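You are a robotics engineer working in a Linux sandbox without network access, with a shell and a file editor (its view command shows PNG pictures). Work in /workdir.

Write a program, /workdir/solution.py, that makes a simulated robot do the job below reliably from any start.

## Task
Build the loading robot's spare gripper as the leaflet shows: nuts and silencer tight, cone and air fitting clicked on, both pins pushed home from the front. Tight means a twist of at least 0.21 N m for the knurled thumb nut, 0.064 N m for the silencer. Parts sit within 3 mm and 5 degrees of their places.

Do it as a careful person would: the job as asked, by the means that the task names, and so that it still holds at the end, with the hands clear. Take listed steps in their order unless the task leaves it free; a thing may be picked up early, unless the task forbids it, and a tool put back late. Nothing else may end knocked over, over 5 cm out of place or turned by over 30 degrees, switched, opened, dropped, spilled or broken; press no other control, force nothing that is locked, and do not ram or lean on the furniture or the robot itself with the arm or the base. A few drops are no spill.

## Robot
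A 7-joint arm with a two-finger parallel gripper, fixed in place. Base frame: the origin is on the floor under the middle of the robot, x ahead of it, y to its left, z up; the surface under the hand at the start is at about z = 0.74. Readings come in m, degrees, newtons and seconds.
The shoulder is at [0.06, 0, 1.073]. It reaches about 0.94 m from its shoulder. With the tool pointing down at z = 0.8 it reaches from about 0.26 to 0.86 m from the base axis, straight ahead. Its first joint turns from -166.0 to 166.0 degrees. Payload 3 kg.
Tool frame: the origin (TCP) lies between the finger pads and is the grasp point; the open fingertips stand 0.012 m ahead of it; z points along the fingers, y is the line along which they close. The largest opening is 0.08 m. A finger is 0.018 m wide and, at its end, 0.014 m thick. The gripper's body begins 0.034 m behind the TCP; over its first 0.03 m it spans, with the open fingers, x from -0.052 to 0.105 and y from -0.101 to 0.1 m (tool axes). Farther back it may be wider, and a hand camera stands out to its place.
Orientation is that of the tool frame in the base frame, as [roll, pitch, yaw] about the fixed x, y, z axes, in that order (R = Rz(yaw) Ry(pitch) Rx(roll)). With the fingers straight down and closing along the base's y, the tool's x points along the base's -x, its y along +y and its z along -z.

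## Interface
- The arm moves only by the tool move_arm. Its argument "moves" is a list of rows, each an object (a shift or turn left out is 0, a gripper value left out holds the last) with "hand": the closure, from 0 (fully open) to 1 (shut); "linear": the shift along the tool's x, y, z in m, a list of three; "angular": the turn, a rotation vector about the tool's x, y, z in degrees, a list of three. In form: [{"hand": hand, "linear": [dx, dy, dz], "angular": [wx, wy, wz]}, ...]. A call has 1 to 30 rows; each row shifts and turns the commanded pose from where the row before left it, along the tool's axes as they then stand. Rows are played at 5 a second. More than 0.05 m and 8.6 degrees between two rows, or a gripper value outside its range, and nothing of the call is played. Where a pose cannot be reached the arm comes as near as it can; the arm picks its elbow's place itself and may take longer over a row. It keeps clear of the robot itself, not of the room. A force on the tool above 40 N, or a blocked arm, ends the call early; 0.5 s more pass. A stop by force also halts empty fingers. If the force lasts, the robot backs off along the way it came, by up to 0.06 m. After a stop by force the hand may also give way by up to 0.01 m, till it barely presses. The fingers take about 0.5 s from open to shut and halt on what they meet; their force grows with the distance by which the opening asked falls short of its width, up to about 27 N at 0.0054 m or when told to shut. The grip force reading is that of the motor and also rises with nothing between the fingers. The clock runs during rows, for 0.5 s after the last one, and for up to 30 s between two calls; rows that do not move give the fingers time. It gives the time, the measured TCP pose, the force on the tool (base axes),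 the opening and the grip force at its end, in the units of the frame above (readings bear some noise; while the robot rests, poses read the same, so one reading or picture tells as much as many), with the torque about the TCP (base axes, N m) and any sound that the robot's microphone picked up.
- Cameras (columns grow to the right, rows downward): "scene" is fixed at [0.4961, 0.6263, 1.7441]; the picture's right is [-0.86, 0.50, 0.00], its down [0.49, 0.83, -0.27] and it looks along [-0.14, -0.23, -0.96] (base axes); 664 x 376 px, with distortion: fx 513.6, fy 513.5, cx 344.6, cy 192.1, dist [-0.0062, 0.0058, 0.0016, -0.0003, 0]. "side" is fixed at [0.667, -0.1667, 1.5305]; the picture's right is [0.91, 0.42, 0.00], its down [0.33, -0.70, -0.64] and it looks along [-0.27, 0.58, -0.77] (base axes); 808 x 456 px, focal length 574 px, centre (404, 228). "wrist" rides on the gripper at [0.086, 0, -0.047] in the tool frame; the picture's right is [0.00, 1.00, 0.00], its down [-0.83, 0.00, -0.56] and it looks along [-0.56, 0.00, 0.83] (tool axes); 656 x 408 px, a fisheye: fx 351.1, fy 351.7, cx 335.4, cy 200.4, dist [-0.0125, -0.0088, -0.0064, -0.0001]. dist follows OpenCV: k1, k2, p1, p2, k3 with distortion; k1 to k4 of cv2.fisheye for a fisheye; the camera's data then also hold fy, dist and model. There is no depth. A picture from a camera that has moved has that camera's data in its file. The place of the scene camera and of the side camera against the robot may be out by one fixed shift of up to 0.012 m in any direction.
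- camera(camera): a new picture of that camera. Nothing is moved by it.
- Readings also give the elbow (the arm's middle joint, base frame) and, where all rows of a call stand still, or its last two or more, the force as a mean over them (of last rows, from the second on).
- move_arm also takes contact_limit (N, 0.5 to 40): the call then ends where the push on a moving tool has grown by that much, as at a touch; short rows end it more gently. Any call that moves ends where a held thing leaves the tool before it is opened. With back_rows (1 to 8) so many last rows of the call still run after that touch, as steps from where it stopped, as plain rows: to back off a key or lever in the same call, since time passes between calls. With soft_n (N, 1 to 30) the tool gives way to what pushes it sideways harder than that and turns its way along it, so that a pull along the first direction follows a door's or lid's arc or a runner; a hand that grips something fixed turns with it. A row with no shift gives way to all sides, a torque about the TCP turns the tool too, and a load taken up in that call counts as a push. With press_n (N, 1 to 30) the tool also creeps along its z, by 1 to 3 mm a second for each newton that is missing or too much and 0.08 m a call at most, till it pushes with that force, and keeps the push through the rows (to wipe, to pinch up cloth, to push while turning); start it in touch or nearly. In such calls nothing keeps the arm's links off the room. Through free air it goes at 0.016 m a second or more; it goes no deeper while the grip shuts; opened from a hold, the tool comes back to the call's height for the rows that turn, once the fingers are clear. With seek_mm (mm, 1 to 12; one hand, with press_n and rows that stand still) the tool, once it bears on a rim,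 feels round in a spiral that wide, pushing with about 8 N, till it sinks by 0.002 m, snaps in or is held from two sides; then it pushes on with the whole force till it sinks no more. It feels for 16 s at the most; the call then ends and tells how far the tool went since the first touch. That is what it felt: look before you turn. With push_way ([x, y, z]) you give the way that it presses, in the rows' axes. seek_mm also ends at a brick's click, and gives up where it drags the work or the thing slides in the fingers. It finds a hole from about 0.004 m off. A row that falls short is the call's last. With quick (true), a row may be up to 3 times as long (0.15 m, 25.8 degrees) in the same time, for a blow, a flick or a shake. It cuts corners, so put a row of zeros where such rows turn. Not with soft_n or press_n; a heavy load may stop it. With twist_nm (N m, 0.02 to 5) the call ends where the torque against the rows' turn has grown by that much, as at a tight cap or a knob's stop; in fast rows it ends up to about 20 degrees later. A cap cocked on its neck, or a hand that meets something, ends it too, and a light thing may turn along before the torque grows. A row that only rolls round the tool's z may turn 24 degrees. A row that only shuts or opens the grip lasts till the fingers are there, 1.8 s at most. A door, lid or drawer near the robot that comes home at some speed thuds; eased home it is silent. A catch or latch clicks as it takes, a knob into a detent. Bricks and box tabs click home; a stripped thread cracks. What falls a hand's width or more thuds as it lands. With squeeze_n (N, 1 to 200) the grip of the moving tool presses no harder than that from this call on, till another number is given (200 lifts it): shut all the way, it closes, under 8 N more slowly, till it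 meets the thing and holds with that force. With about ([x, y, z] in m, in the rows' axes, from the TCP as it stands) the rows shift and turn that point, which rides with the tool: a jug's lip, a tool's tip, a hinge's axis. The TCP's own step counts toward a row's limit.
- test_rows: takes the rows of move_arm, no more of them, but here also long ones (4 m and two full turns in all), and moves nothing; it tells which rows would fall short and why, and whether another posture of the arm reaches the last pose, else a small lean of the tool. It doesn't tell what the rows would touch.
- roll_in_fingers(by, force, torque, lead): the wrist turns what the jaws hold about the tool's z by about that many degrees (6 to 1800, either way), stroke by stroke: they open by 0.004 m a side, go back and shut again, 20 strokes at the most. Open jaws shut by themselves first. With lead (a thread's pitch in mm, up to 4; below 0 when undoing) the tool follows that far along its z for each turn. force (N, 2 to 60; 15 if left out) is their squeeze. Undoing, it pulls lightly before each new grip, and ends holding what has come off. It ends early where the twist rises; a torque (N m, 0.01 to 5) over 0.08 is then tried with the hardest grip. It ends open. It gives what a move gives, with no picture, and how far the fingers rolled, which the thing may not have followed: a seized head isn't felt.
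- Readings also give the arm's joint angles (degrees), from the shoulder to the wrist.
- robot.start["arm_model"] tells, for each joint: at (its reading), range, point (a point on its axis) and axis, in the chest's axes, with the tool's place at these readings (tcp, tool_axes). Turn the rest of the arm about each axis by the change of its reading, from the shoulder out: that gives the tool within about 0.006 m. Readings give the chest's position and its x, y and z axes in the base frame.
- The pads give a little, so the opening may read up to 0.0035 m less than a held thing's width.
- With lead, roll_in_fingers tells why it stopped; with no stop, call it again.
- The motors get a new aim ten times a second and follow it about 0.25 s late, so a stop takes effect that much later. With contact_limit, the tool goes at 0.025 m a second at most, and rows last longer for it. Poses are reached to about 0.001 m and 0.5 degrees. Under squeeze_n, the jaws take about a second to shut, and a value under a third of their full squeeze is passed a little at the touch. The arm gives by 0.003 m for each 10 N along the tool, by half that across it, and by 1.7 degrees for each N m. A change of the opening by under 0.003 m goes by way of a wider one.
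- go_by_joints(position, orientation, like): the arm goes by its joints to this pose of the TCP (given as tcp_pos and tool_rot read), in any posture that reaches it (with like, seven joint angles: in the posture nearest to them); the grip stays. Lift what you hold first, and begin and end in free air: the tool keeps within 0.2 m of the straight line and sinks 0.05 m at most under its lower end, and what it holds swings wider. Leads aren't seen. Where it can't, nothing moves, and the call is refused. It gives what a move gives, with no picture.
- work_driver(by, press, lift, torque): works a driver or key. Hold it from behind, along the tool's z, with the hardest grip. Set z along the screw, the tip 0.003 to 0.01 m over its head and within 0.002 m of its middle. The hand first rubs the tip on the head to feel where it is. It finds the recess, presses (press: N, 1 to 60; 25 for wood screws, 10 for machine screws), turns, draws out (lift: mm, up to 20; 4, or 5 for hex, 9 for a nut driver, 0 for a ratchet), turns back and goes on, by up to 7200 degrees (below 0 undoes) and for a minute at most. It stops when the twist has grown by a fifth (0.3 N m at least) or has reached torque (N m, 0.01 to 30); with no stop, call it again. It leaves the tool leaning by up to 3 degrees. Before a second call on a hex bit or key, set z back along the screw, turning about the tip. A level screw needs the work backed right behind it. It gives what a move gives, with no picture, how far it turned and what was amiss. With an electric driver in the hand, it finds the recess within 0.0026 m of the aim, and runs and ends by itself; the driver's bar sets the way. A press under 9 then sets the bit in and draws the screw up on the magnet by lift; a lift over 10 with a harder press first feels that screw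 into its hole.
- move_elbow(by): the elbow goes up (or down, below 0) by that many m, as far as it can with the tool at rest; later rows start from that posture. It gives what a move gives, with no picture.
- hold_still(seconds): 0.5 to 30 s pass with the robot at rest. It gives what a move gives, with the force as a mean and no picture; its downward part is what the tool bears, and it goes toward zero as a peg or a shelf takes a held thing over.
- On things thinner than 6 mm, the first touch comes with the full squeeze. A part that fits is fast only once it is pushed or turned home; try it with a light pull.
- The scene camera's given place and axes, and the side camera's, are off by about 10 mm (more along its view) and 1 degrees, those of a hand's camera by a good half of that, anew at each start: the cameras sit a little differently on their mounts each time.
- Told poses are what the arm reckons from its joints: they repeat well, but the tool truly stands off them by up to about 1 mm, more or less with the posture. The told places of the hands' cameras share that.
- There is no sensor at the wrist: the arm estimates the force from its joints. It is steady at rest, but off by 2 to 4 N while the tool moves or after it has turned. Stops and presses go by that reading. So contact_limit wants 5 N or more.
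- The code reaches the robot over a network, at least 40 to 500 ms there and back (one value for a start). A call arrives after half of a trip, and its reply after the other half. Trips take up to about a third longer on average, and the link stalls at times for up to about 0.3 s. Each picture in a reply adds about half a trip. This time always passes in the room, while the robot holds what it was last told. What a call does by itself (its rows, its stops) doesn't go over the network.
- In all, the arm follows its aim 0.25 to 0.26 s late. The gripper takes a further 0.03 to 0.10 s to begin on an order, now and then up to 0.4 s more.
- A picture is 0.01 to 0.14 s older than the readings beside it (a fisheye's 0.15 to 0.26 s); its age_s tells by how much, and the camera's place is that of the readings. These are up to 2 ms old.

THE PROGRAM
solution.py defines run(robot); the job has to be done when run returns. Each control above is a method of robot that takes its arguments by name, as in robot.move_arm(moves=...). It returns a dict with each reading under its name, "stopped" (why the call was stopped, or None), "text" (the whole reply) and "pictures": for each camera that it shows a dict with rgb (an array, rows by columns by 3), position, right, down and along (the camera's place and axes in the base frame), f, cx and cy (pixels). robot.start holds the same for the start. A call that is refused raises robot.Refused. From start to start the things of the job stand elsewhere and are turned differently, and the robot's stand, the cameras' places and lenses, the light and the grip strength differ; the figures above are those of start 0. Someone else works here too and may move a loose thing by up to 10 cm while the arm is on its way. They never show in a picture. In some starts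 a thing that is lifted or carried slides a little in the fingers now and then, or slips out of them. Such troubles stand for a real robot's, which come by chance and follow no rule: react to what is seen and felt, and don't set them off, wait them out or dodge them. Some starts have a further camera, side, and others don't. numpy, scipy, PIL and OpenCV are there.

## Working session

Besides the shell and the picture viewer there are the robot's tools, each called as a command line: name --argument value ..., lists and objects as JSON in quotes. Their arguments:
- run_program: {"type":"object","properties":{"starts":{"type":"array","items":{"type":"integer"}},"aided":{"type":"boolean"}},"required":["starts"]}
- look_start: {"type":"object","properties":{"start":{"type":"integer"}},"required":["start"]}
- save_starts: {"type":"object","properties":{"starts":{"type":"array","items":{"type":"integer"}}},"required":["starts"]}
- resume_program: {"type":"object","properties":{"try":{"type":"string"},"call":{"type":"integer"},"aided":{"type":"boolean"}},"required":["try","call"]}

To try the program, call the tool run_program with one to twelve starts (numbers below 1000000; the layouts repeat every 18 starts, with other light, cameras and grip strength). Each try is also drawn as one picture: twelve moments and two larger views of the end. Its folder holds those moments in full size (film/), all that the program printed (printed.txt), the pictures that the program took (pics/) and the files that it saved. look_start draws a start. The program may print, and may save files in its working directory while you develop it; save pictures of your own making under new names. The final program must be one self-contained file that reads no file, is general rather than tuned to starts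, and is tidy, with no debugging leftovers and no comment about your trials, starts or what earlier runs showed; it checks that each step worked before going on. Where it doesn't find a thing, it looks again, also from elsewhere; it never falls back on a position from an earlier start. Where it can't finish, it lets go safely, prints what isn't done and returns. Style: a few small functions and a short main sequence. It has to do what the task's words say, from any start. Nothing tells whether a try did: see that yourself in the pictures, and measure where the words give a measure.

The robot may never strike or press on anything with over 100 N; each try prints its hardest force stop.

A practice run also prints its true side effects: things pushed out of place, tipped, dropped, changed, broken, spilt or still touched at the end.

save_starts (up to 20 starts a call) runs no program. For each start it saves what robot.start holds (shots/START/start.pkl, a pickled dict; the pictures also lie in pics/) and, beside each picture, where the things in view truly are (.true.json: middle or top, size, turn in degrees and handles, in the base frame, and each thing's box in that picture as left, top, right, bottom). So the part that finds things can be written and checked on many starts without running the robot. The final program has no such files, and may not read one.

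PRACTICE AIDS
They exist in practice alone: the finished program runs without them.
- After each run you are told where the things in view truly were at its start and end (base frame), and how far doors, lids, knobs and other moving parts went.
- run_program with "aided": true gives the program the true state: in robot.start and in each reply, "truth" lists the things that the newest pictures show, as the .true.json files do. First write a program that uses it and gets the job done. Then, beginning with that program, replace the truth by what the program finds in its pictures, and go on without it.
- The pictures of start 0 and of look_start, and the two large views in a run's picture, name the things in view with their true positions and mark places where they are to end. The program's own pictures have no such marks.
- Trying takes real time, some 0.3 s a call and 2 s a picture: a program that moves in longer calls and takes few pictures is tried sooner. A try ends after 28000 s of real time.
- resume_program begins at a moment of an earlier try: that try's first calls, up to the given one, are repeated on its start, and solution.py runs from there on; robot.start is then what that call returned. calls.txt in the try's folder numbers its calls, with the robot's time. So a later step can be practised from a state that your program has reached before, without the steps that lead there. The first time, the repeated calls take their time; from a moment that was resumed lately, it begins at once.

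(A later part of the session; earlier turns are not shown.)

```bash
cd /workdir; ls; wc -l src/*.py; cat dev/build.sh dev/mk.sh
```

```text
bak
dev
pics
runs
shots
solution.py
src
start0
  174 src/a_geom.py
   72 src/b_parts.py
  170 src/c_view.py
  164 src/d_arm.py
  107 src/e_base.py
  162 src/f_find.py
   25 src/g_steps.py
  161 src/h_plan.py
  107 src/i_cell.py
  153 src/j_handle.py
  184 src/k_build.py
 1479 total
#!/bin/bash
# build.sh [extra dev files...]
cd /workdir; cat src/[a-y]_*.py "$@" > solution.py; python3 -c "import ast;ast.parse(open('solution.py').read())"
#!/bin/bash
# mk.sh [run call nsteps] : traced dev build
cd /workdir; python3 - "$@" <<'P'
import sys,pickle
a=sys.argv[1:]
if a:
    st=pickle.load(open(f'runs/{a[0]}/states.pkl','rb'))[int(a[1]),'build']; st.pop('truth')
    open('/tmp/resume.py','w').write(f'\nRESUME = ({pickle.dumps(st)!r}, {a[1]}, {a[2]})\n')
else: open('/tmp/resume.py','w').write('\nRESUME = None\n')
P
dev/build.sh /tmp/resume.py dev/trace.py
```

```bash
cd /workdir; cat src/k_build.py
```

```text
# ---------------------------------------------------------------- fitting a part

def way_left(cell, seat):
    """How far the load still is from its seat."""
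    cell.check_load()
    return (inv(seat) @ cell.arm.pose @ cell.load.held)[2, 3]


def push_home(cell, step, seat):
    """Pushes the load on toward its seat, feeling round where it bears on a rim; False if it stays stuck."""
    arm = cell.arm
    for _ in range(3):
        if way_left(cell, seat) > step.short - 2:
            arm.feel(shift(*seat[:3, 2] * (step.short - 3 - way_left(cell, seat))) @ arm.pose)
        if way_left(cell, seat) < step.snug:
            return True
        arm.press(-seat[:3, 2], 10, seek_mm=3)
    return way_left(cell, seat) < step.snug + 1


def insert(cell, step, seat):
    """Carries the load to the mouth of its place and puts it in."""
    arm, load, mouth = cell.arm, cell.load, seat @ shift(z=step.depth + 8)
    bring(cell, mouth)
    for _ in range(3):
        regard(cell)
        arm.move(raised(load.hand_for(mouth), arm.pose[2, 3]), load.hand_for(mouth), step=15)
        arm.settle(load.hand_for(mouth))
        if push_home(cell, step, seat):
            return
        arm.move(shift(*seat[:3, 2] * (step.depth + 8 - way_left(cell, seat))) @ arm.pose, step=8)
    raise Trouble(f'the {step.kind} does not go into its place')


def click(cell, seat):
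    """Presses the load in; False if it neither clicks nor holds."""
    cell.arm.press(-seat[:3, 2], 15)
    if 'snap' not in cell.arm.sounds:
        cell.arm.press(-seat[:3, 2], 24)
    return 'snap' in cell.arm.sounds or cell.arm.resists_pull()


def swing(cell, step):
    """The hand's pose on a seated screw part from which it has the most room to turn clockwise, and by how much."""
    seat, width = cell.base @ step.seat, GRIPS[step.kind][0][1]
    point, obstacles = carry(seat, [0, 0, THREADS[step.kind].height]), near(cell.obstacles(), seat)
    hands = [hand_at(point, bearing(point) + 45 + roll) for roll in range(135, -136, -5)]
    runs = itertools.groupby(hands, lambda T: crowding(T, width, obstacles, cell.floor) < 7)
    best = max((list(run) for free, run in runs if free), key=len, default=[])
    if len(best) < 6:
        raise Trouble(f'there is no room to turn the {step.kind}')
    return best[0], 5 * (len(best) - 1)


def start_thread(cell, step, angle):
    """Turns the load into its thread under a light push, and tries with a light pull whether it has caught."""
    arm = cell.arm
    for _ in range(3):
        start, axis = arm.pose, shift(*(arm.pose @ cell.load.held)[:3, 3])
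        arm.press(-Z, 5, axis @ turn(z=-angle) @ inv(axis) @ start)
        if arm.resists_pull():
            return
        arm.move(shift(z=4) @ start)
        cell.check_load()
        arm.press(-Z, 10, seek_mm=3)
    arm.move(shift(z=step.depth + 5) @ arm.pose, step=8)
    raise Trouble(f'the thread of the {step.kind} does not catch')


def stroke(cell, thread, first, angle, **limit):
    """Takes a new grip on a screw part with the hand at first, and turns it on; False if the twist stops that."""
    arm = cell.arm
    arm.grip(cell.load.width + 6)
    arm.roll(wrist_roll(arm.pose) - wrist_roll(first))
    arm.move(first)
    arm.grip(0, thread.squeeze)
    cell.check_load()
    return arm.roll(angle, **limit)


def screw(cell, step, seat):
    """Screws the load down till the fingers slip on it; False if they then do not feel the twist."""
    thread, (first, angle) = THREADS[step.kind], swing(cell, step)
    left = step.short if way_left(cell, seat) > step.short - 2 else max(way_left(cell, seat), 0) + 0.5
    start_thread(cell, step, min(angle, wrist_roll(cell.arm.pose) - wrist_roll(first) + angle))
    for height in np.arange(left, -0.8 * PITCH, -PITCH * angle / 360):
        stroke(cell, thread, shift(z=max(height, 0)) @ first, angle)
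    stops = (not stroke(cell, thread, first, angle, twist_nm=thread.twist) for _ in range(6))
    return 2 in itertools.accumulate(stops)


def fasten(cell, step, seat):
    """Makes the inserted load fast in the way that it needs; False if that is still to do."""
    if step.kind in THREADS:
        return lean(cell.arm.pose) < 8 and screw(cell, step, seat)
    if step.kind in CLICKING:
        return click(cell, seat)
    if step.kind != 'spring':
        cell.arm.press(-seat[:3, 2], 13)
    return True


def inspect(cell, step, aside):
    """Looks at a step's place from the front, or from aside of that.

    Returns how far the part stands off its seat, or None if it is not there. The spring is only looked for.
    """
    seat, sunk = cell.base @ step.seat, step.kind == 'spring'
    top = carry(seat, [0, 0, SHAPES[step.kind].corners[:, 2].max() - 10])
    view = cell.look_from(looking_at(top, 140, heading(cell.base[:3, 1]) + aside, 0 if sunk else 20))
    view.screens = cell.built
    seen = [refined([view], Thing(step.kind, seat @ shift(z=by)), seat, [0.7, 0.7, 2, 0.7, 0.7, 0.7], (4, 2.5, 1.5))
            for by in np.arange(0, step.depth + 3, 4.0)]
    best = max(seen, key=lambda thing: thing.score + 0.08 * (thing is seen[0]))
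    if best.score > 0.35:
        return 0 if sunk else (inv(seat) @ best.pose)[2, 3]


def take_hold(cell, step, proud):
    """Grips a part that stands in its place but is not home yet, and pushes it on. Returns its seat."""
    thing = Thing(step.kind, cell.base @ step.seat @ shift(z=proud))
    plan = plan_for(cell, thing, ends_of(cell, step), 0)
    if plan is None:
        raise Trouble(f'the fingers cannot get at the {step.kind} in its place')
    if step.kind in THREADS:
        hand = shift(z=proud) @ swing(cell, step)[0]
        plan = plan._replace(hand=hand, held=inv(hand) @ thing.pose)
    grasp(cell, thing, plan)
    push_home(cell, step, cell.base @ step.seat)
    return cell.base @ step.seat


def let_go(cell, step):
    """Leaves the load, if there is one, in its place if it has got there, and else on the bench."""
    cell.check_load()
    if cell.load:
        seat, thing = cell.base @ step.seat, Thing(step.kind, cell.arm.pose @ cell.load.held)
        *aside, left = (inv(seat) @ thing.pose)[:3, 3]
        if norm(aside) < 10 and left < step.depth:
            release(cell, seat[:3, 2])
        else:
            set_down(cell, moved_to(thing, next(cell.free_spots(thing)), 0))


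def put_in(cell, step):
    """Fetches the part for a step and inserts it. Returns its seat."""
    seat = fetch(cell, step)
    if step.kind in THREADS and lean(cell.load.hand_for(seat)) < 8:
        seat = seat @ turn(z=wrist_roll(swing(cell, step)[0]) - wrist_roll(cell.load.hand_for(seat)))
    insert(cell, step, seat)
    return seat


def build(cell, step):
    """Does one step of the leaflet, over again till it is seen to have worked."""
    cell.arm.sounds, fast = '', step.kind not in CLICKING + tuple(THREADS)
    for attempt in range(10):
        try:
            let_go(cell, step)
            proud = inspect(cell, step, (-25, 0, 25)[attempt % 3]) if attempt else None
            if fast and proud is not None and proud < (1.5 if step.kind in THREADS else 2.3):
                cell.built.append(Thing(step.kind, cell.base @ step.seat))
                return
            fast = fasten(cell, step, put_in(cell, step) if proud is None else take_hold(cell, step, proud))
        except (Trouble, cell.arm.robot.Refused) as trouble:
            print(f'Trying again: {trouble}.')
    let_go(cell, step)
    raise Trouble(f'the {step.kind} is not in its place')


def run(robot):
    arm, to_do = Arm(robot), list(STEPS)
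    try:
        cell = Cell(arm)
        while to_do:
            build(cell, to_do[0])
            to_do.pop(0)
        print('The gripper is built.')
    except (Trouble, robot.Refused) as trouble:
        print(f'Stopped: {trouble}. Not fitted: {", ".join(step.kind for step in to_do)}.')
    arm.grip(arm.opening + SLACK)
    arm.move(raised(arm.pose, BENCH_GUESS + 300))
```

```bash
cd /workdir; cat src/a_geom.py src/d_arm.py
```

```text
"""Builds the spare gripper as its leaflet shows. Lengths are in mm and angles in degrees."""
import contextlib
import copy
import functools
import itertools
from collections import Counter, namedtuple

import cv2
import numpy as np
from scipy.ndimage import maximum_filter1d
from scipy.optimize import least_squares
from scipy.spatial import ConvexHull, cKDTree
from scipy.spatial.transform import Rotation

X, Y, Z = np.eye(3)
COLOURS = ('', 'blue', 'red', 'brass', 'bronze', 'orange', 'black', 'grey', 'cream', 'paper')


class Trouble(Exception):
    """A step that did not work."""


# ---------------------------------------------------------------- poses

def shift(x=0.0, y=0.0, z=0.0):
    T = np.eye(4)
    T[:3, 3] = x, y, z
    return T


def turn(x=0.0, y=0.0, z=0.0):
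    T = np.eye(4)
    T[:3, :3] = Rotation.from_rotvec([x, y, z], degrees=True).as_matrix()
    return T


def frame(axes, origin):
    T = shift(*origin)
    T[:3, :3] = axes
    return T


def nudge(v):
    """The pose given by three shifts and a rotation vector."""
    return shift(*v[:3]) @ turn(*v[3:6])


def gap(A, B):
    """The shifts and rotation vector that lead from A to B, in A's axes."""
    T = np.linalg.inv(A) @ B
    return np.r_[T[:3, 3], Rotation.from_matrix(T[:3, :3]).as_rotvec(degrees=True)]


def carry(T, points):
    return np.asarray(points, float) @ T[:3, :3].T + T[:3, 3]


def unit(v):
    return v / np.maximum(np.linalg.norm(v, axis=-1, keepdims=True), 1e-9)


def heading(v):
    return np.degrees(np.arctan2(v[1], v[0]))


def wrap(angle, period=360.0):
    return (angle + period / 2) % period - period / 2


inv = np.linalg.inv
norm = np.linalg.norm


# ---------------------------------------------------------------- shapes

class Solid:
    """A convex body of one colour, with points along its edges."""

    def __init__(self, colour, corners):
        self.colour, self.corners = colour, np.asarray(corners, float)
        hull = ConvexHull(self.corners)
        self.planes = np.unique(hull.equations.round(5), axis=0)
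        normal, rows = hull.equations[:, :3], []
        for f, k in itertools.product(range(len(normal)), range(3)):
            g = hull.neighbors[f, k]
            if g > f and normal[f] @ normal[g] < 0.9999:
                a, b = self.corners[np.delete(hull.simplices[f], k)]
                n = max(1, round(norm(b - a) / 2.5))
                rows += [np.r_[a + (b - a) * (i + 0.5) / n, unit(b - a), normal[f], normal[g]] for i in range(n)]
        self.edges = np.reshape(rows, (-1, 4, 3))
        self.faces, self.volume = self.corners[hull.simplices], hull.volume

    def skin(self, cell):
        """Points all over the surface."""
        points = []
        for a, b, c in self.faces:
            u, v = np.meshgrid(*[np.linspace(0, 1, int(norm(p - a) / cell) + 2) for p in (b, c)])
            points.append(a + np.outer(u[u + v <= 1], b - a) + np.outer(v[u + v <= 1], c - a))
        points = np.vstack(points)
        return points[np.unique((points / cell).round(), axis=0, return_index=True)[1]]

    def distance(self, points):
        return (points @ self.planes[:, :3].T + self.planes[:, 3]).max(-1)

    def clearance(self, points, far):
        """How near the nearest of the points comes, up to far."""
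        close = ((points > self.corners.min(0) - far) & (points < self.corners.max(0) + far)).all(1)
        return self.distance(points[close]).min(initial=far)

    def hides(self, points, eye):
        """Which of the points this body hides from the eye."""
        outside = points @ self.planes[:, :3].T + self.planes[:, 3] + 0.05
        rate = (eye - points) @ self.planes[:, :3].T
        t = -outside / np.where(abs(rate) < 1e-9, 1e-9, rate)
        return np.where(rate < 0, t, 0).max(1) < np.where(rate >= 0, t, 1).min(1)


def circle(radius, z=0.0, n=32):
    a = np.arange(n) * 2 * np.pi / n
    return np.c_[radius * np.cos(a), radius * np.sin(a), np.full(n, z)]


def lathe(colour, *profile, at=np.eye(4)):
    """A turned body from (radius, height) pairs."""
    return Solid(colour, carry(at, np.vstack([circle(r, z) for r, z in profile])))


def block(colour, xs, ys, zs):
    return Solid(colour, list(itertools.product(xs, ys, zs)))


def rim(radius, at):
    """Edge points of a circle on a flat face, such as the mouth of a hole."""
    out = circle(1.0, n=int(np.clip(radius * 3, 16, 48)))
    up = np.tile(at[:3, 2], (len(out), 1))
    return np.stack([carry(at, out * radius), np.cross(up, out @ at[:3, :3].T), up, np.zeros_like(up)], 1)


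def seam(a, b, normal):
    """Edge points of a straight line on a flat face."""
    a, b = np.array(a, float), np.array(b, float)
    return np.array([[point, unit(b - a), normal, 0 * normal] for point in np.linspace(a, b, round(norm(b - a)))])


class Shape:
    """A part, as convex bodies and the rims of its holes. One can see into a bore from the top."""

    def __init__(self, solids, rims=(), bore=0):
        self.solids, self.bore = solids, bore
        self.edges = np.concatenate([s.edges for s in solids] + list(rims))
        self.colours = np.array([COLOURS.index(s.colour) for s in solids for _ in s.edges] + [0 for r in rims for _ in r])
        self.corners = np.vstack([s.corners for s in solids])
        self.skin = np.vstack([s.skin(np.clip(np.ptp(s.corners, axis=0).max() / 30, 1.5, 8)) for s in solids])
        self.mass = np.average([s.corners.mean(0) for s in solids], 0, [s.volume for s in solids])
        self.middle = (self.corners.min(0) + self.corners.max(0)) / 2

    def hides(self, points, eye):
        hidden = np.any([s.hides(points, eye) for s in self.solids], axis=0)
        if self.bore:
            mouth = points + (eye - points) * (self.corners[:, 2].max() - points[:, 2:]) / (eye[2] - points[:, 2:])
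            hidden &= np.maximum(norm(mouth[:, :2], axis=1), norm(points[:, :2], axis=1)) > self.bore - 1
        return hidden

    def seen_from(self, eye):
        """The edge points that the eye sees: which they are, and whether each lies on the outline."""
        point, _, a, b = self.edges.transpose(1, 0, 2)
        sight = unit(eye - point)
        fa, fb = (a * sight).sum(1), (b * sight).sum(1)
        flat = self.colours == 0
        outline = ((fa > 0) != (fb > 0)) & ~flat
        crease = (fa > 0.25) & (flat | (fb > 0.25) & ((a * b).sum(1) < 0.5))
        index = np.flatnonzero(outline | crease)
        index = index[~self.hides(point[index], eye)]
        return index, outline[index]


# ---------------------------------------------------------------- the arm

DOWN = turn(y=180)
CAMERA = shift(85.85, 0, -47.35) @ turn(y=-34.2) @ turn(z=90)
SHOULDER = np.array([60.0, 0.0, 1073.0])
BENCH_GUESS = 740.0
FULL_OPENING = 80.0
GIVE = 0.33  # how far the arm yields to each newton


def finger_corners(opening, margin=0.0):
    """The corners of the convex pieces of both fingers, in the tool's frame."""
    sections = ((12, 9, 0, 11), (-12, 9, 0, 15), (-36, 11, 2, 27))
    return [np.array([(sx * (x + margin), side * (opening / 2 + y), z + margin) for z, x, inner, outer in piece
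                      for sx in SIDES for y in (inner - margin, outer + margin)])
            for side in SIDES for piece in (sections[:2], sections[1:])]


def hand_at(point, yaw, tilt=0.0):
    """The tool at a point, fingers down, its camera facing yaw; tilt swings the fingers that way."""
    return shift(*point) @ turn(z=yaw) @ turn(y=-tilt) @ DOWN


def looking_at(point, distance, yaw, tilt=0.0):
    T = hand_at(point, yaw, tilt)
    return shift(*(point - carry(T @ CAMERA, [0, 0, distance]))) @ T


def raised(T, z):
    return shift(z=max(z - T[2, 3], 0)) @ T


def bearing(point):
    return heading(point - SHOULDER)


def out_at(azimuth, radius, z):
    return carry(shift(*SHOULDER[:2]) @ turn(z=azimuth), [radius, 0, z])


def within(point, nearest, farthest):
    """The point, moved toward or away from the robot into a ring round it."""
    return out_at(bearing(point), np.clip(norm((point - SHOULDER)[:2]), nearest, farthest), point[2])


def wrist_roll(T):
    """How far the hand is turned from the middle of the last joint's range."""
    return wrap(heading((T[1, 1] - T[0, 0], -T[1, 0] - T[0, 1])) - bearing(T[:3, 3]) - 45)


def yaw_of(T):
    return wrist_roll(T) + bearing(T[:3, 3]) + 45


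def between(A, B, step, swing):
    """Poses on the straight way from A to B, turning the way round that the wrist allows."""
    ends = [np.r_[T[:3, 3], yaw_of(T), gap(turn(z=yaw_of(T)), T @ DOWN)[3:]] for T in (A, B)]
    way = ends[1] - ends[0]
    n = max(1, int(np.ceil(max(norm(way[:3]) / step, norm(way[3:]) / swing))))
    return [shift(*v[:3]) @ turn(z=v[3]) @ turn(*v[4:]) @ DOWN for v in ends[0] + np.outer(np.arange(1, n + 1) / n, way)]


def rows_through(start, targets, step=48.0, swing=8.2):
    poses = [start]
    for target in targets:
        poses += between(poses[-1], target, step, swing)
    gaps = [gap(A, B) for A, B in zip(poses, poses[1:])]
    return [{'linear': (g[:3] / 1000).tolist(), 'angular': g[3:].tolist()} for g in gaps]


class Arm:
    """Moves the tool by absolute poses and keeps the latest readings."""

    def __init__(self, robot):
        self.robot, self.mount, self.mat = robot, np.eye(4), np.array([120.0, 135.0, 115.0])
        self.sounds = ''
        self.read(robot.start)

    def read(self, reply):
        """Takes in a reply; True if its call ran to the end."""
        self.pose = frame(Rotation.from_euler('xyz', reply['tool_rot'], degrees=True).as_matrix(),
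                          np.array(reply['tcp_pos']) * 1000)
        self.opening, self.joints = reply['gripper_width'] * 1000, reply['joint angles']
        self.force = np.array(reply.get('mean force', reply['wrist_force']))
        self.sounds += ''.join(line for line in reply.get('text', '').split('\n') if line.startswith('heard'))
        return not reply.get('stopped')

    def play(self, rows, **options):
        """False if something ended the rows early."""
        return all(self.read(self.robot.move_arm(moves=rows[first:first + 30], **options))
                   for first in range(0, len(rows), 30))

    def move(self, *targets, step=48.0, rest=1, **options):
        """Goes through the targets; False if it did not get to the last one."""
        done = self.play(rows_through(self.pose, targets, step) + [{}] * rest, **options)
        return done and abs(gap(self.pose, targets[-1])).max() < 8

    def roll(self, angle, **options):
        """Turns the tool about its own z."""
        count = int(abs(angle) // 23) + 1
        return self.play([{'angular': [0, 0, angle / count]}] * count, **options)

    def feel(self, target, step=2.0):
        """Goes slowly toward the target; False if it touched something on the way."""
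        return self.move(target, step=step, contact_limit=6 if step < 3 else 8)

    def press(self, way, force, *targets, **options):
        """Pushes along a way in the base frame, through the targets if any, and then eases off."""
        rows = rows_through(self.pose, targets) or [{}] * 7
        self.play(rows, press_n=force, push_way=(way @ self.pose[:3, :3]).round(4).tolist(), **options)
        self.move(shift(*way * min(self.force @ way, 0) * GIVE) @ self.pose)

    def settle(self, target):
        """Takes out what the last move left of the way to the target."""
        for _ in range(2):
            if abs(target - self.pose)[:3, 3].max() > 0.6 or abs(gap(self.pose, target)[3:]).max() > 0.5:
                self.move(target)

    def resists_pull(self):
        """Whether what the fingers hold stays down under a light pull; if it does, the pull is taken off again."""
        before = self.pose[2, 3]
        self.move(shift(z=4) @ self.pose, step=2, rest=2)
        resists = self.pose[2, 3] - before < 2.2
        if resists:
            self.move(shift(z=-4) @ self.pose, step=2)
        return resists

    def straighten(self, target):
        """If the elbow has strayed sideways, brings it back on a way high over the bench toward the target."""
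        if abs(self.joints[2]) > 22:
            azimuth, height = bearing(target[:3, 3]), BENCH_GUESS + 340
            self.move(raised(self.pose, height))
            pose = hand_at(out_at(azimuth, 480, height), yaw_of(target))
            angles = Rotation.from_matrix(pose[:3, :3]).as_euler('xyz', degrees=True)
            with contextlib.suppress(self.robot.Refused):
                self.read(self.robot.go_by_joints(position=(pose[:3, 3] / 1000).tolist(), orientation=angles.tolist(),
                                                  like=[azimuth, -10, 0, 131, 0, 59, -45 - wrist_roll(pose)]))

    def travel(self, target, height):
        """Up to the height, across and down to the target."""
        self.straighten(target)
        if not self.move(raised(self.pose, height), raised(target, height), target):
            raise Trouble('the arm did not get to where it was sent')

    def reaches(self, *targets):
        try:
            reply = self.robot.test_rows(moves=rows_through(self.pose, targets, 400.0, 45.0))
        except self.robot.Refused:
            return False
        return 'would fall short: row' not in reply['text']

    def grip(self, opening, squeeze=200):
        """Sets the fingers' opening; False if a force stopped them."""
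        return self.play([{'hand': float(np.clip(1 - opening / FULL_OPENING, 0, 1))}], squeeze_n=squeeze)

    def view(self, picture, opening):
        return View(picture, opening, self.mount, self.mat)

    def look(self):
        view = self.view(self.robot.camera(camera='wrist')['pictures']['wrist'], self.opening)
        self.pose = view.told @ inv(CAMERA)
        return view
```

```bash
cd /workdir; cat src/g_steps.py src/h_plan.py src/i_cell.py
```

```text
# ---------------------------------------------------------------- the leaflet

# Over its seat, a part begins to go in at depth, is past all rims at snug, and gets to short by a plain push.
Step = namedtuple('Step', 'kind seat depth snug short')
STEPS = [Step('fitting', shift(-PORT_X, PORT_Y, -8.8), 9, 6, 0),
         Step('silencer', shift(PORT_X, PORT_Y, -8.8), 9, 6, 3.3),
         Step('collar', shift(z=0.3), 17.5, 6, 0),
         Step('barrel', shift(z=8.3), 9.5, 3.5, 0),
         Step('piston', shift(z=16.3), 50, 10, 0),
         Step('spring', shift(z=30.3), 98, 52, 42),
         Step('head', shift(z=67.3), 61, 8, 0),
         *[Step('nut', shift(s * STUD_X, 0, 81.3), 9, 8.8, 7.3) for s in SIDES],
         Step('bush', shift(z=69.3), 59, 6, 0),
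         Step('cone', shift(z=114.3), 14, 6, 0),
         *[Step('jaw', shift(s * POCKET_X, 0, 81.1), 22, 8, 0) for s in SIDES],
         *[Step('pin', shift(s * POCKET_X, 25.2, 92.3) @ turn(x=90), 48, 6, 0) for s in SIDES],
         *[Step('pad', shift(s * POCKET_X, 0, 136.3), 30, 8, 0) for s in SIDES]]
CLICKING = ('fitting', 'cone')

# The TCP's height on the seated part, the squeeze (N) at which the fingers slip on it, and the twist (N m) to feel.
Thread = namedtuple('Thread', 'height squeeze twist')
THREADS = {'silencer': Thread(28.5, 20, 0.1), 'nut': Thread(22, 30, 0.25)}
PITCH = 1.25


# ---------------------------------------------------------------- choosing a grip

FINGER = Solid('', [(sx * x, y, z) for sx in SIDES for z, x, ys in ((12.2, 9.2, (0, 14)), (-34, 11, (0, 27))) for y in ys])
BODY = [Solid('', [(sx * x, sy * 102, z) for sx in SIDES for sy in SIDES for z, x in ((-34, 19), (-108, 32))]),
        block('', (-53, -20), (-17, 17), (-84, -45)),
        Solid('', [(x, sy * 14, z) for sy in SIDES for x, z in ((74, -62), (96, -48), (110, -70), (88, -84))]),
        Solid('', [(x, sy * 6, z) for sy in SIDES for x, z in ((20, -93), (20, -104), (80, -68), (84, -79))]),
        Solid('', np.vstack([circle(r, z, 12) for r, z in ((46, -108), (94, -112), (94, -150))])),
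        Solid('', np.vstack([circle(62, z, 12) for z in (-150, -280)]))]
FOREARM = Solid('', [(x + u, y, v) for x, y in ((0, -70), (0, 150), (-250, -70), (-250, 110)) for u, v, _ in circle(66, n=12)])
HAND_SKIN = np.vstack([solid.skin(20) for solid in BODY] + finger_corners(FULL_OPENING) + finger_corners(0))
FOREARM_SKIN = FOREARM.skin(25)

# For each part: its width for fingers that close along its x and along its y, and the heights on it at which the
# TCP may lie. A part that stands upright is taken at the first of them.
GRIPS = {
    'fitting': [(None, 15.8, (24, 27, 20, 16, 12, 8, 5, 3))],
    'silencer': [(None, 17, (24, 22, 18, 14, 10, 6))],
    'collar': [(None, 50.6, (14, 4))],
    'barrel': [(None, 46.8, (46, 30))],
    'piston': [(None, 11.8, (99, 70, 45))],
    'spring': [(None, 20.4, (30, 24, 16))],
    'head': [(None, 44, (33,))],
    'nut': [(None, 28.6, (20, 14))],
    'bush': [(None, 24.6, (34, 29, 22))],
    'cone': [(None, 24, (14, 9))],
    'jaw': [(8, 32, (73, 60, 46, 33)), (11.8, 23.8, (11,))],
    'pin': [(None, 15, (66, 71, 60, 54)), (None, 5.8, (36, 28, 20))],
    'pad': [(16.8, 40.8, (27, 17))],
}
SLACK = 9.0

Plan = namedtuple('Plan', 'cost hand held width end')


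def lean(T):
    """How far the fingers point away from straight down."""
    return np.degrees(np.arccos(np.clip(-T[2, 2], -1, 1)))


def forearm_at(T):
    """Roughly where the forearm ends with the tool at T: x runs along it, y along the wrist's hinge."""
    flange = carry(T, [0, 0, -210])
    out = flange - SHOULDER
    span = norm(out) - 75
    slope = np.arcsin(out[2] / norm(out)) - np.arccos(np.clip((span ** 2 + 48200) / (786 * span), -1, 1)) - 0.21
    along = np.r_[np.cos(slope) * unit(out[:2]), np.sin(slope)]
    hinge = unit(np.cross(along, T[:3, 2]))
    return frame(np.c_[along, hinge, np.cross(along, hinge)], flange + 88 * np.cross(hinge, T[:3, 2]))


def alike(kind, pose):
    """The poses in which a part is just the same, turned about its axis."""
    if kind in FLAT_SIDED:
        return [pose, pose @ turn(z=180)]
    return [pose @ turn(z=heading(pose[2, :2]) + angle) for angle in range(0, 360, 15)]


def near(points, T):
    """The points that a hand at T may meet, thinned out beyond the fingers' reach."""
    distance = norm(points[:, :2] - T[:2, 3], axis=1)
    return np.vstack([points[distance < 75], points[(distance >= 75) & (distance < 330)][::3]])


def crowding(T, width, obstacles, floor, own=np.zeros((0, 3))):
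    """A cost that grows as the hand at T, open by SLACK or shut on a width, comes near to things.

    It is infinite where the hand would touch them. The points of own may lie between the fingers.
    """
    points = carry(inv(T), obstacles)
    out = abs(points[:, 1]) - width / 2
    by_fingers = FINGER.clearance(np.c_[points[:, 0], out - np.clip(out, 0, SLACK / 2), points[:, 2]], 15)
    if by_fingers < 1.2 or fingertip_height(T, width) < floor + 1.9:
        return np.inf
    points = np.vstack([points[points[:, 2] < -10], carry(inv(T), own)])
    by_body = min(min(solid.clearance(points, 25), carry(T, solid.corners)[:, 2].min() - floor) for solid in BODY)
    by_body = min(by_body, FOREARM.clearance(carry(inv(forearm_at(T)), obstacles[obstacles[:, 2] > T[2, 3]]), 25))
    return 6 * np.exp(-by_fingers / 3) + 10 * np.exp(-by_body / 7) if by_body > 3 else np.inf


def leaning(T):
    return 3 * (lean(T) > 4) + (lean(T) / 30) ** 2 if lean(T) < 62 else np.inf


def strain(T):
    """A cost for leaning, and for poses near the ends of the arm's range."""
    span, roll = norm(forearm_at(T)[:3, 3] - SHOULDER), wrist_roll(T)
    if abs(roll) > 145 or span > 712:
        return np.inf
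    return leaning(T) + ((roll + 25) / 130) ** 2 + (max(span - 660, 255 - span, 0) / 20) ** 2


def fingertip_height(T, width):
    return carry(T, FINGER.corners * [1, 0, 1])[:, 2].min() - abs(T[2, 1]) * (width / 2 + 18)


def holds(thing):
    """The ways for the fingers to close on a thing, as (cost, hand in the thing's frame, skew, width).

    With a skew (a sideways lean and a yaw), the fingers come askew to a lying thing and turn it to suit them.
    """
    flat, first = thing.kind in FLAT_SIDED, GRIPS[thing.kind][0][2][0]
    skews = [(0, 0), (0, -15), (0, 15), (-15, 0), (15, 0)][:1 if stands(thing) else 5 if flat else 3]
    for *widths, heights in GRIPS[thing.kind]:
        heights = [z for z in heights if z == first or thing.pose[2, 2] < 0.97]
        for z, yaw, tilt, skew in itertools.product(heights, range(0, 360 if flat else 1, 90), range(-180, 180, 5), skews):
            width = widths[yaw % 180 == 0]
            if width and not (any(skew) and tilt % 15):
                yield abs(z - first) / 8 + 8 * any(skew), hand_at((27 * (thing.kind == 'head'), 0, z), yaw, tilt), skew, width


def best_grip(thing, hands, skew, width, obstacles, floor):
    """The cheapest of some hand poses on a thing, each raised as far as need be: (cost, pose, the same unskewed)."""
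    best, own = (np.inf, None, None), carry(thing.pose, thing.shape.skin[::3])
    for T in sorted(hands, key=strain):
        askew = turn(*(skew[0] * np.cross(T[:3, 1], Z) + skew[1] * Z) @ T[:3, :3])
        bite = T[2, 3] - fingertip_height(T, width)
        for lift in np.arange(4 if stands(thing) else bite - 2.5, max(floor + 2 + bite - T[2, 3], 0) - 0.1, -1.0):
            square = shift(z=lift) @ T
            cost = strain(square @ askew) + (lift / 3 if stands(thing) else 12 * np.exp((lift - bite + 2) / 2.5))
            cost += crowding(square @ askew, width, obstacles, floor, own)
            if np.isinf(cost) or stands(thing) and cost > best[0] + 1.4:
                break
            best = min(best, (cost, square @ askew, square), key=lambda option: option[0])
    return best


def best_end(held, width, ends, depth, obstacles, floor):
    """The cheapest of the end poses for a held part that comes to it from depth away along its z: (cost, end)."""
    best = np.inf, None
    for end in sorted(ends, key=lambda end: strain(end @ inv(held))):
        cost = strain(end @ inv(held))
        for by in (0, depth / 2):
            if cost < best[0]:
                cost += crowding(end @ shift(z=by) @ inv(held), width, obstacles, floor) / 2
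        best = min(best, (cost, end), key=lambda option: option[0])
    return best


def plans(thing, ends, depth, obstacles, floor):
    """Ways to grip a thing and to bring it to one of the end poses, the cheapest first."""
    here, there, poses = near(obstacles, thing.pose), near(obstacles, ends[0]), np.array(alike(thing.kind, thing.pose))
    options, found = [], []
    for extra, hand, skew, width in holds(thing):
        hands = [T for T in poses @ hand if T[2, 2] < -0.6 and abs(T[2, 1]) < 0.12]
        if hands:
            last = min(np.array(ends) @ inv(thing.pose) @ hands[0], key=lambda T: T[2, 2])
            options.append((extra + leaning(hands[0]) + leaning(last), extra, hands, skew, width))
    for least, extra, hands, skew, width in sorted(options, key=lambda option: option[0]) + [(np.inf,) * 5]:
        found.sort(key=lambda plan: plan.cost)
        while found and found[0].cost <= least + 2:
            yield found.pop(0)
        if np.isinf(least):
            return
        cost, hand, square = best_grip(thing, hands, skew, width, here, floor)
        if np.isfinite(cost):
            held = inv(square) @ thing.pose
            more, end = best_end(held, width, ends, depth, there, floor)
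            found += [Plan(extra + cost + more, hand, held, width, end)] * bool(np.isfinite(more))


# ---------------------------------------------------------------- the bench

# Where in the base's frame to look for what stands round it, and for the parts.
FIXTURES = {'stand': ((180, 350), (0, 150)), 'rack': ((140, 300), (-200, -50)), 'leaflet': ((-200, 200), (80, 340))}
WORKPLACE = (-480, 460), (-270, 330)
SAG = 12.0  # the room left under a load in case it slides in the fingers


def relief(points, cell=5.0, margin=25.0):
    """A function that gives the height of the highest of the points within margin of a place."""
    low = points[:, :2].min(0) - 2 * margin
    heights = np.zeros(((points[:, :2].max(0) + 2 * margin - low) / cell).astype(int), np.float32)
    np.maximum.at(heights, tuple(((points[:, :2] - low) / cell).astype(int).T), points[:, 2])
    heights = cv2.dilate(heights, cv2.getStructuringElement(cv2.MORPH_ELLIPSE, (int(2 * margin / cell) + 1,) * 2))
    return lambda at: heights[tuple(np.clip(((at[:, :2] - low) / cell).astype(int), 0, np.array(heights.shape) - 1).T)]


class Cell:
    """What is known of the bench: the base and what stands round it, the loose parts and the built ones."""

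    def __init__(self, arm):
        rough = search_base(arm)
        views = circle_base(arm, rough)
        for pose in overview(rough):
            arm.travel(pose, rough[2, 3] + 200)
            views.append(arm.look())
        self.arm, (self.base, arm.mount) = arm, calibrate(views, rough)
        arm.mat = mat_colour([arm.view(view.picture, view.opening) for view in views], self.base)
        views = [arm.view(view.picture, view.opening) for view in views]
        self.floor = self.base[2, 3] + BENCH
        self.built, self.loose, self.load, self.lost_at = [Thing('base', self.base)], [], None, None
        self.fixtures = [find_fixture(views[5:], kind, self.base, *where) for kind, where in FIXTURES.items()]
        self.take_stock(views, *WORKPLACE)

    def missing(self):
        return Counter(KIT) - Counter(thing.kind for thing in self.built + self.loose)

    def take_stock(self, views, xs, ys):
        """Looks for the missing parts in a rectangle of the base's frame."""
        points = grid(self.base @ shift(z=BENCH), xs, ys, 3.0)
        self.loose += find_parts(views, self.missing(), points, self.built[:1] + self.fixtures, self.built + self.loose)

    def search(self, kind):
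        """Looks round where a part was last lost, and all over the bench if one of a kind is still missing."""
        views = []
        if self.lost_at is not None:
            (x, y, _), self.lost_at = carry(inv(self.base), self.lost_at), None
            for dx, dy in ((-90, 20), (0, -130), (90, 20)):
                views.append(self.look_from(overlook(self.base, x + dx, min(y + dy, 30), -12)))
            self.take_stock(views, (x - 150, x + 150), (y - 150, y + 150))
        if self.missing()[kind]:
            self.take_stock(views + [self.look_from(pose) for pose in overview(self.base)], *WORKPLACE)

    def forget(self, thing):
        self.loose, self.lost_at = [other for other in self.loose if other is not thing], thing.middle

    def look_from(self, pose):
        """Takes a picture from a pose, and forgets the loose parts that have gone from their places."""
        self.arm.straighten(pose)
        self.go(pose)
        view = self.arm.look()
        for thing in filter(view.lacks, self.loose):
            self.forget(thing)
        return view

    def obstacles(self, but=None):
        things = [thing for thing in self.fixtures + self.built + self.loose if thing is not but]
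        return np.vstack([carry(thing.pose, thing.shape.skin) for thing in things])

    def go(self, target):
        """Takes the hand over all that is in the way to the target, or to as near over it as is safely clear."""
        arm, height_at = self.arm, relief(self.obstacles())
        hand = HAND_SKIN
        if self.load:
            hand = np.vstack([hand, carry(shift(z=SAG) @ self.load.held, self.load.shape.skin[::5])])
        way = [frame(T[:3, :3], within(T[:3, 3], 310, np.inf)) for T in between(arm.pose, target, 30.0, 8.0)[:-1]]
        way, needs = [arm.pose] + way + [target], []
        for T in way:
            points = np.vstack([carry(T, hand), carry(forearm_at(T), FOREARM_SKIN)])
            needs.append(T[2, 3] + 12 + max(np.maximum(height_at(points), self.floor) - points[:, 2]))
        needs = maximum_filter1d(needs, 3)
        if self.load is None:
            needs[:-1] = np.maximum(needs[:-1], self.floor + 135)
        heights = np.minimum(np.maximum.accumulate(needs), np.maximum.accumulate(needs[::-1])[::-1])
        way = [raised(T, z) for T, z in zip(way, heights)]
        done = arm.move(way[0], *way)
        self.check_load()
        if not done:
            raise Trouble('the arm did not get to where it was sent')

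    def check_load(self):
        if self.load and self.arm.opening < 3.5:
            kind, self.load, self.lost_at = self.load.kind, None, self.arm.pose[:3, 3]
            self.arm.grip(SLACK)
            raise Trouble(f'the {kind} slipped out of the fingers')

    def free_spots(self, thing):
        """A few places on the bench with room round them, not far from a thing."""
        spots = grid(self.base @ shift(z=BENCH), (-360, 380), (-200, 110), 15.0).reshape(-1, 3)
        room = cKDTree(self.obstacles(thing)[:, :2]).query(spots[:, :2])[0]
        awkward = np.maximum(abs(norm((spots - SHOULDER)[:, :2], axis=1) - 500) - 130, 0)
        merit = np.minimum(room, 85) - 0.05 * norm(spots - thing.middle, axis=1) - 0.3 * awkward
        for _ in range(4):
            yield spots[merit.argmax()]
            merit[norm(spots - spots[merit.argmax()], axis=1) < 90] = -np.inf
```

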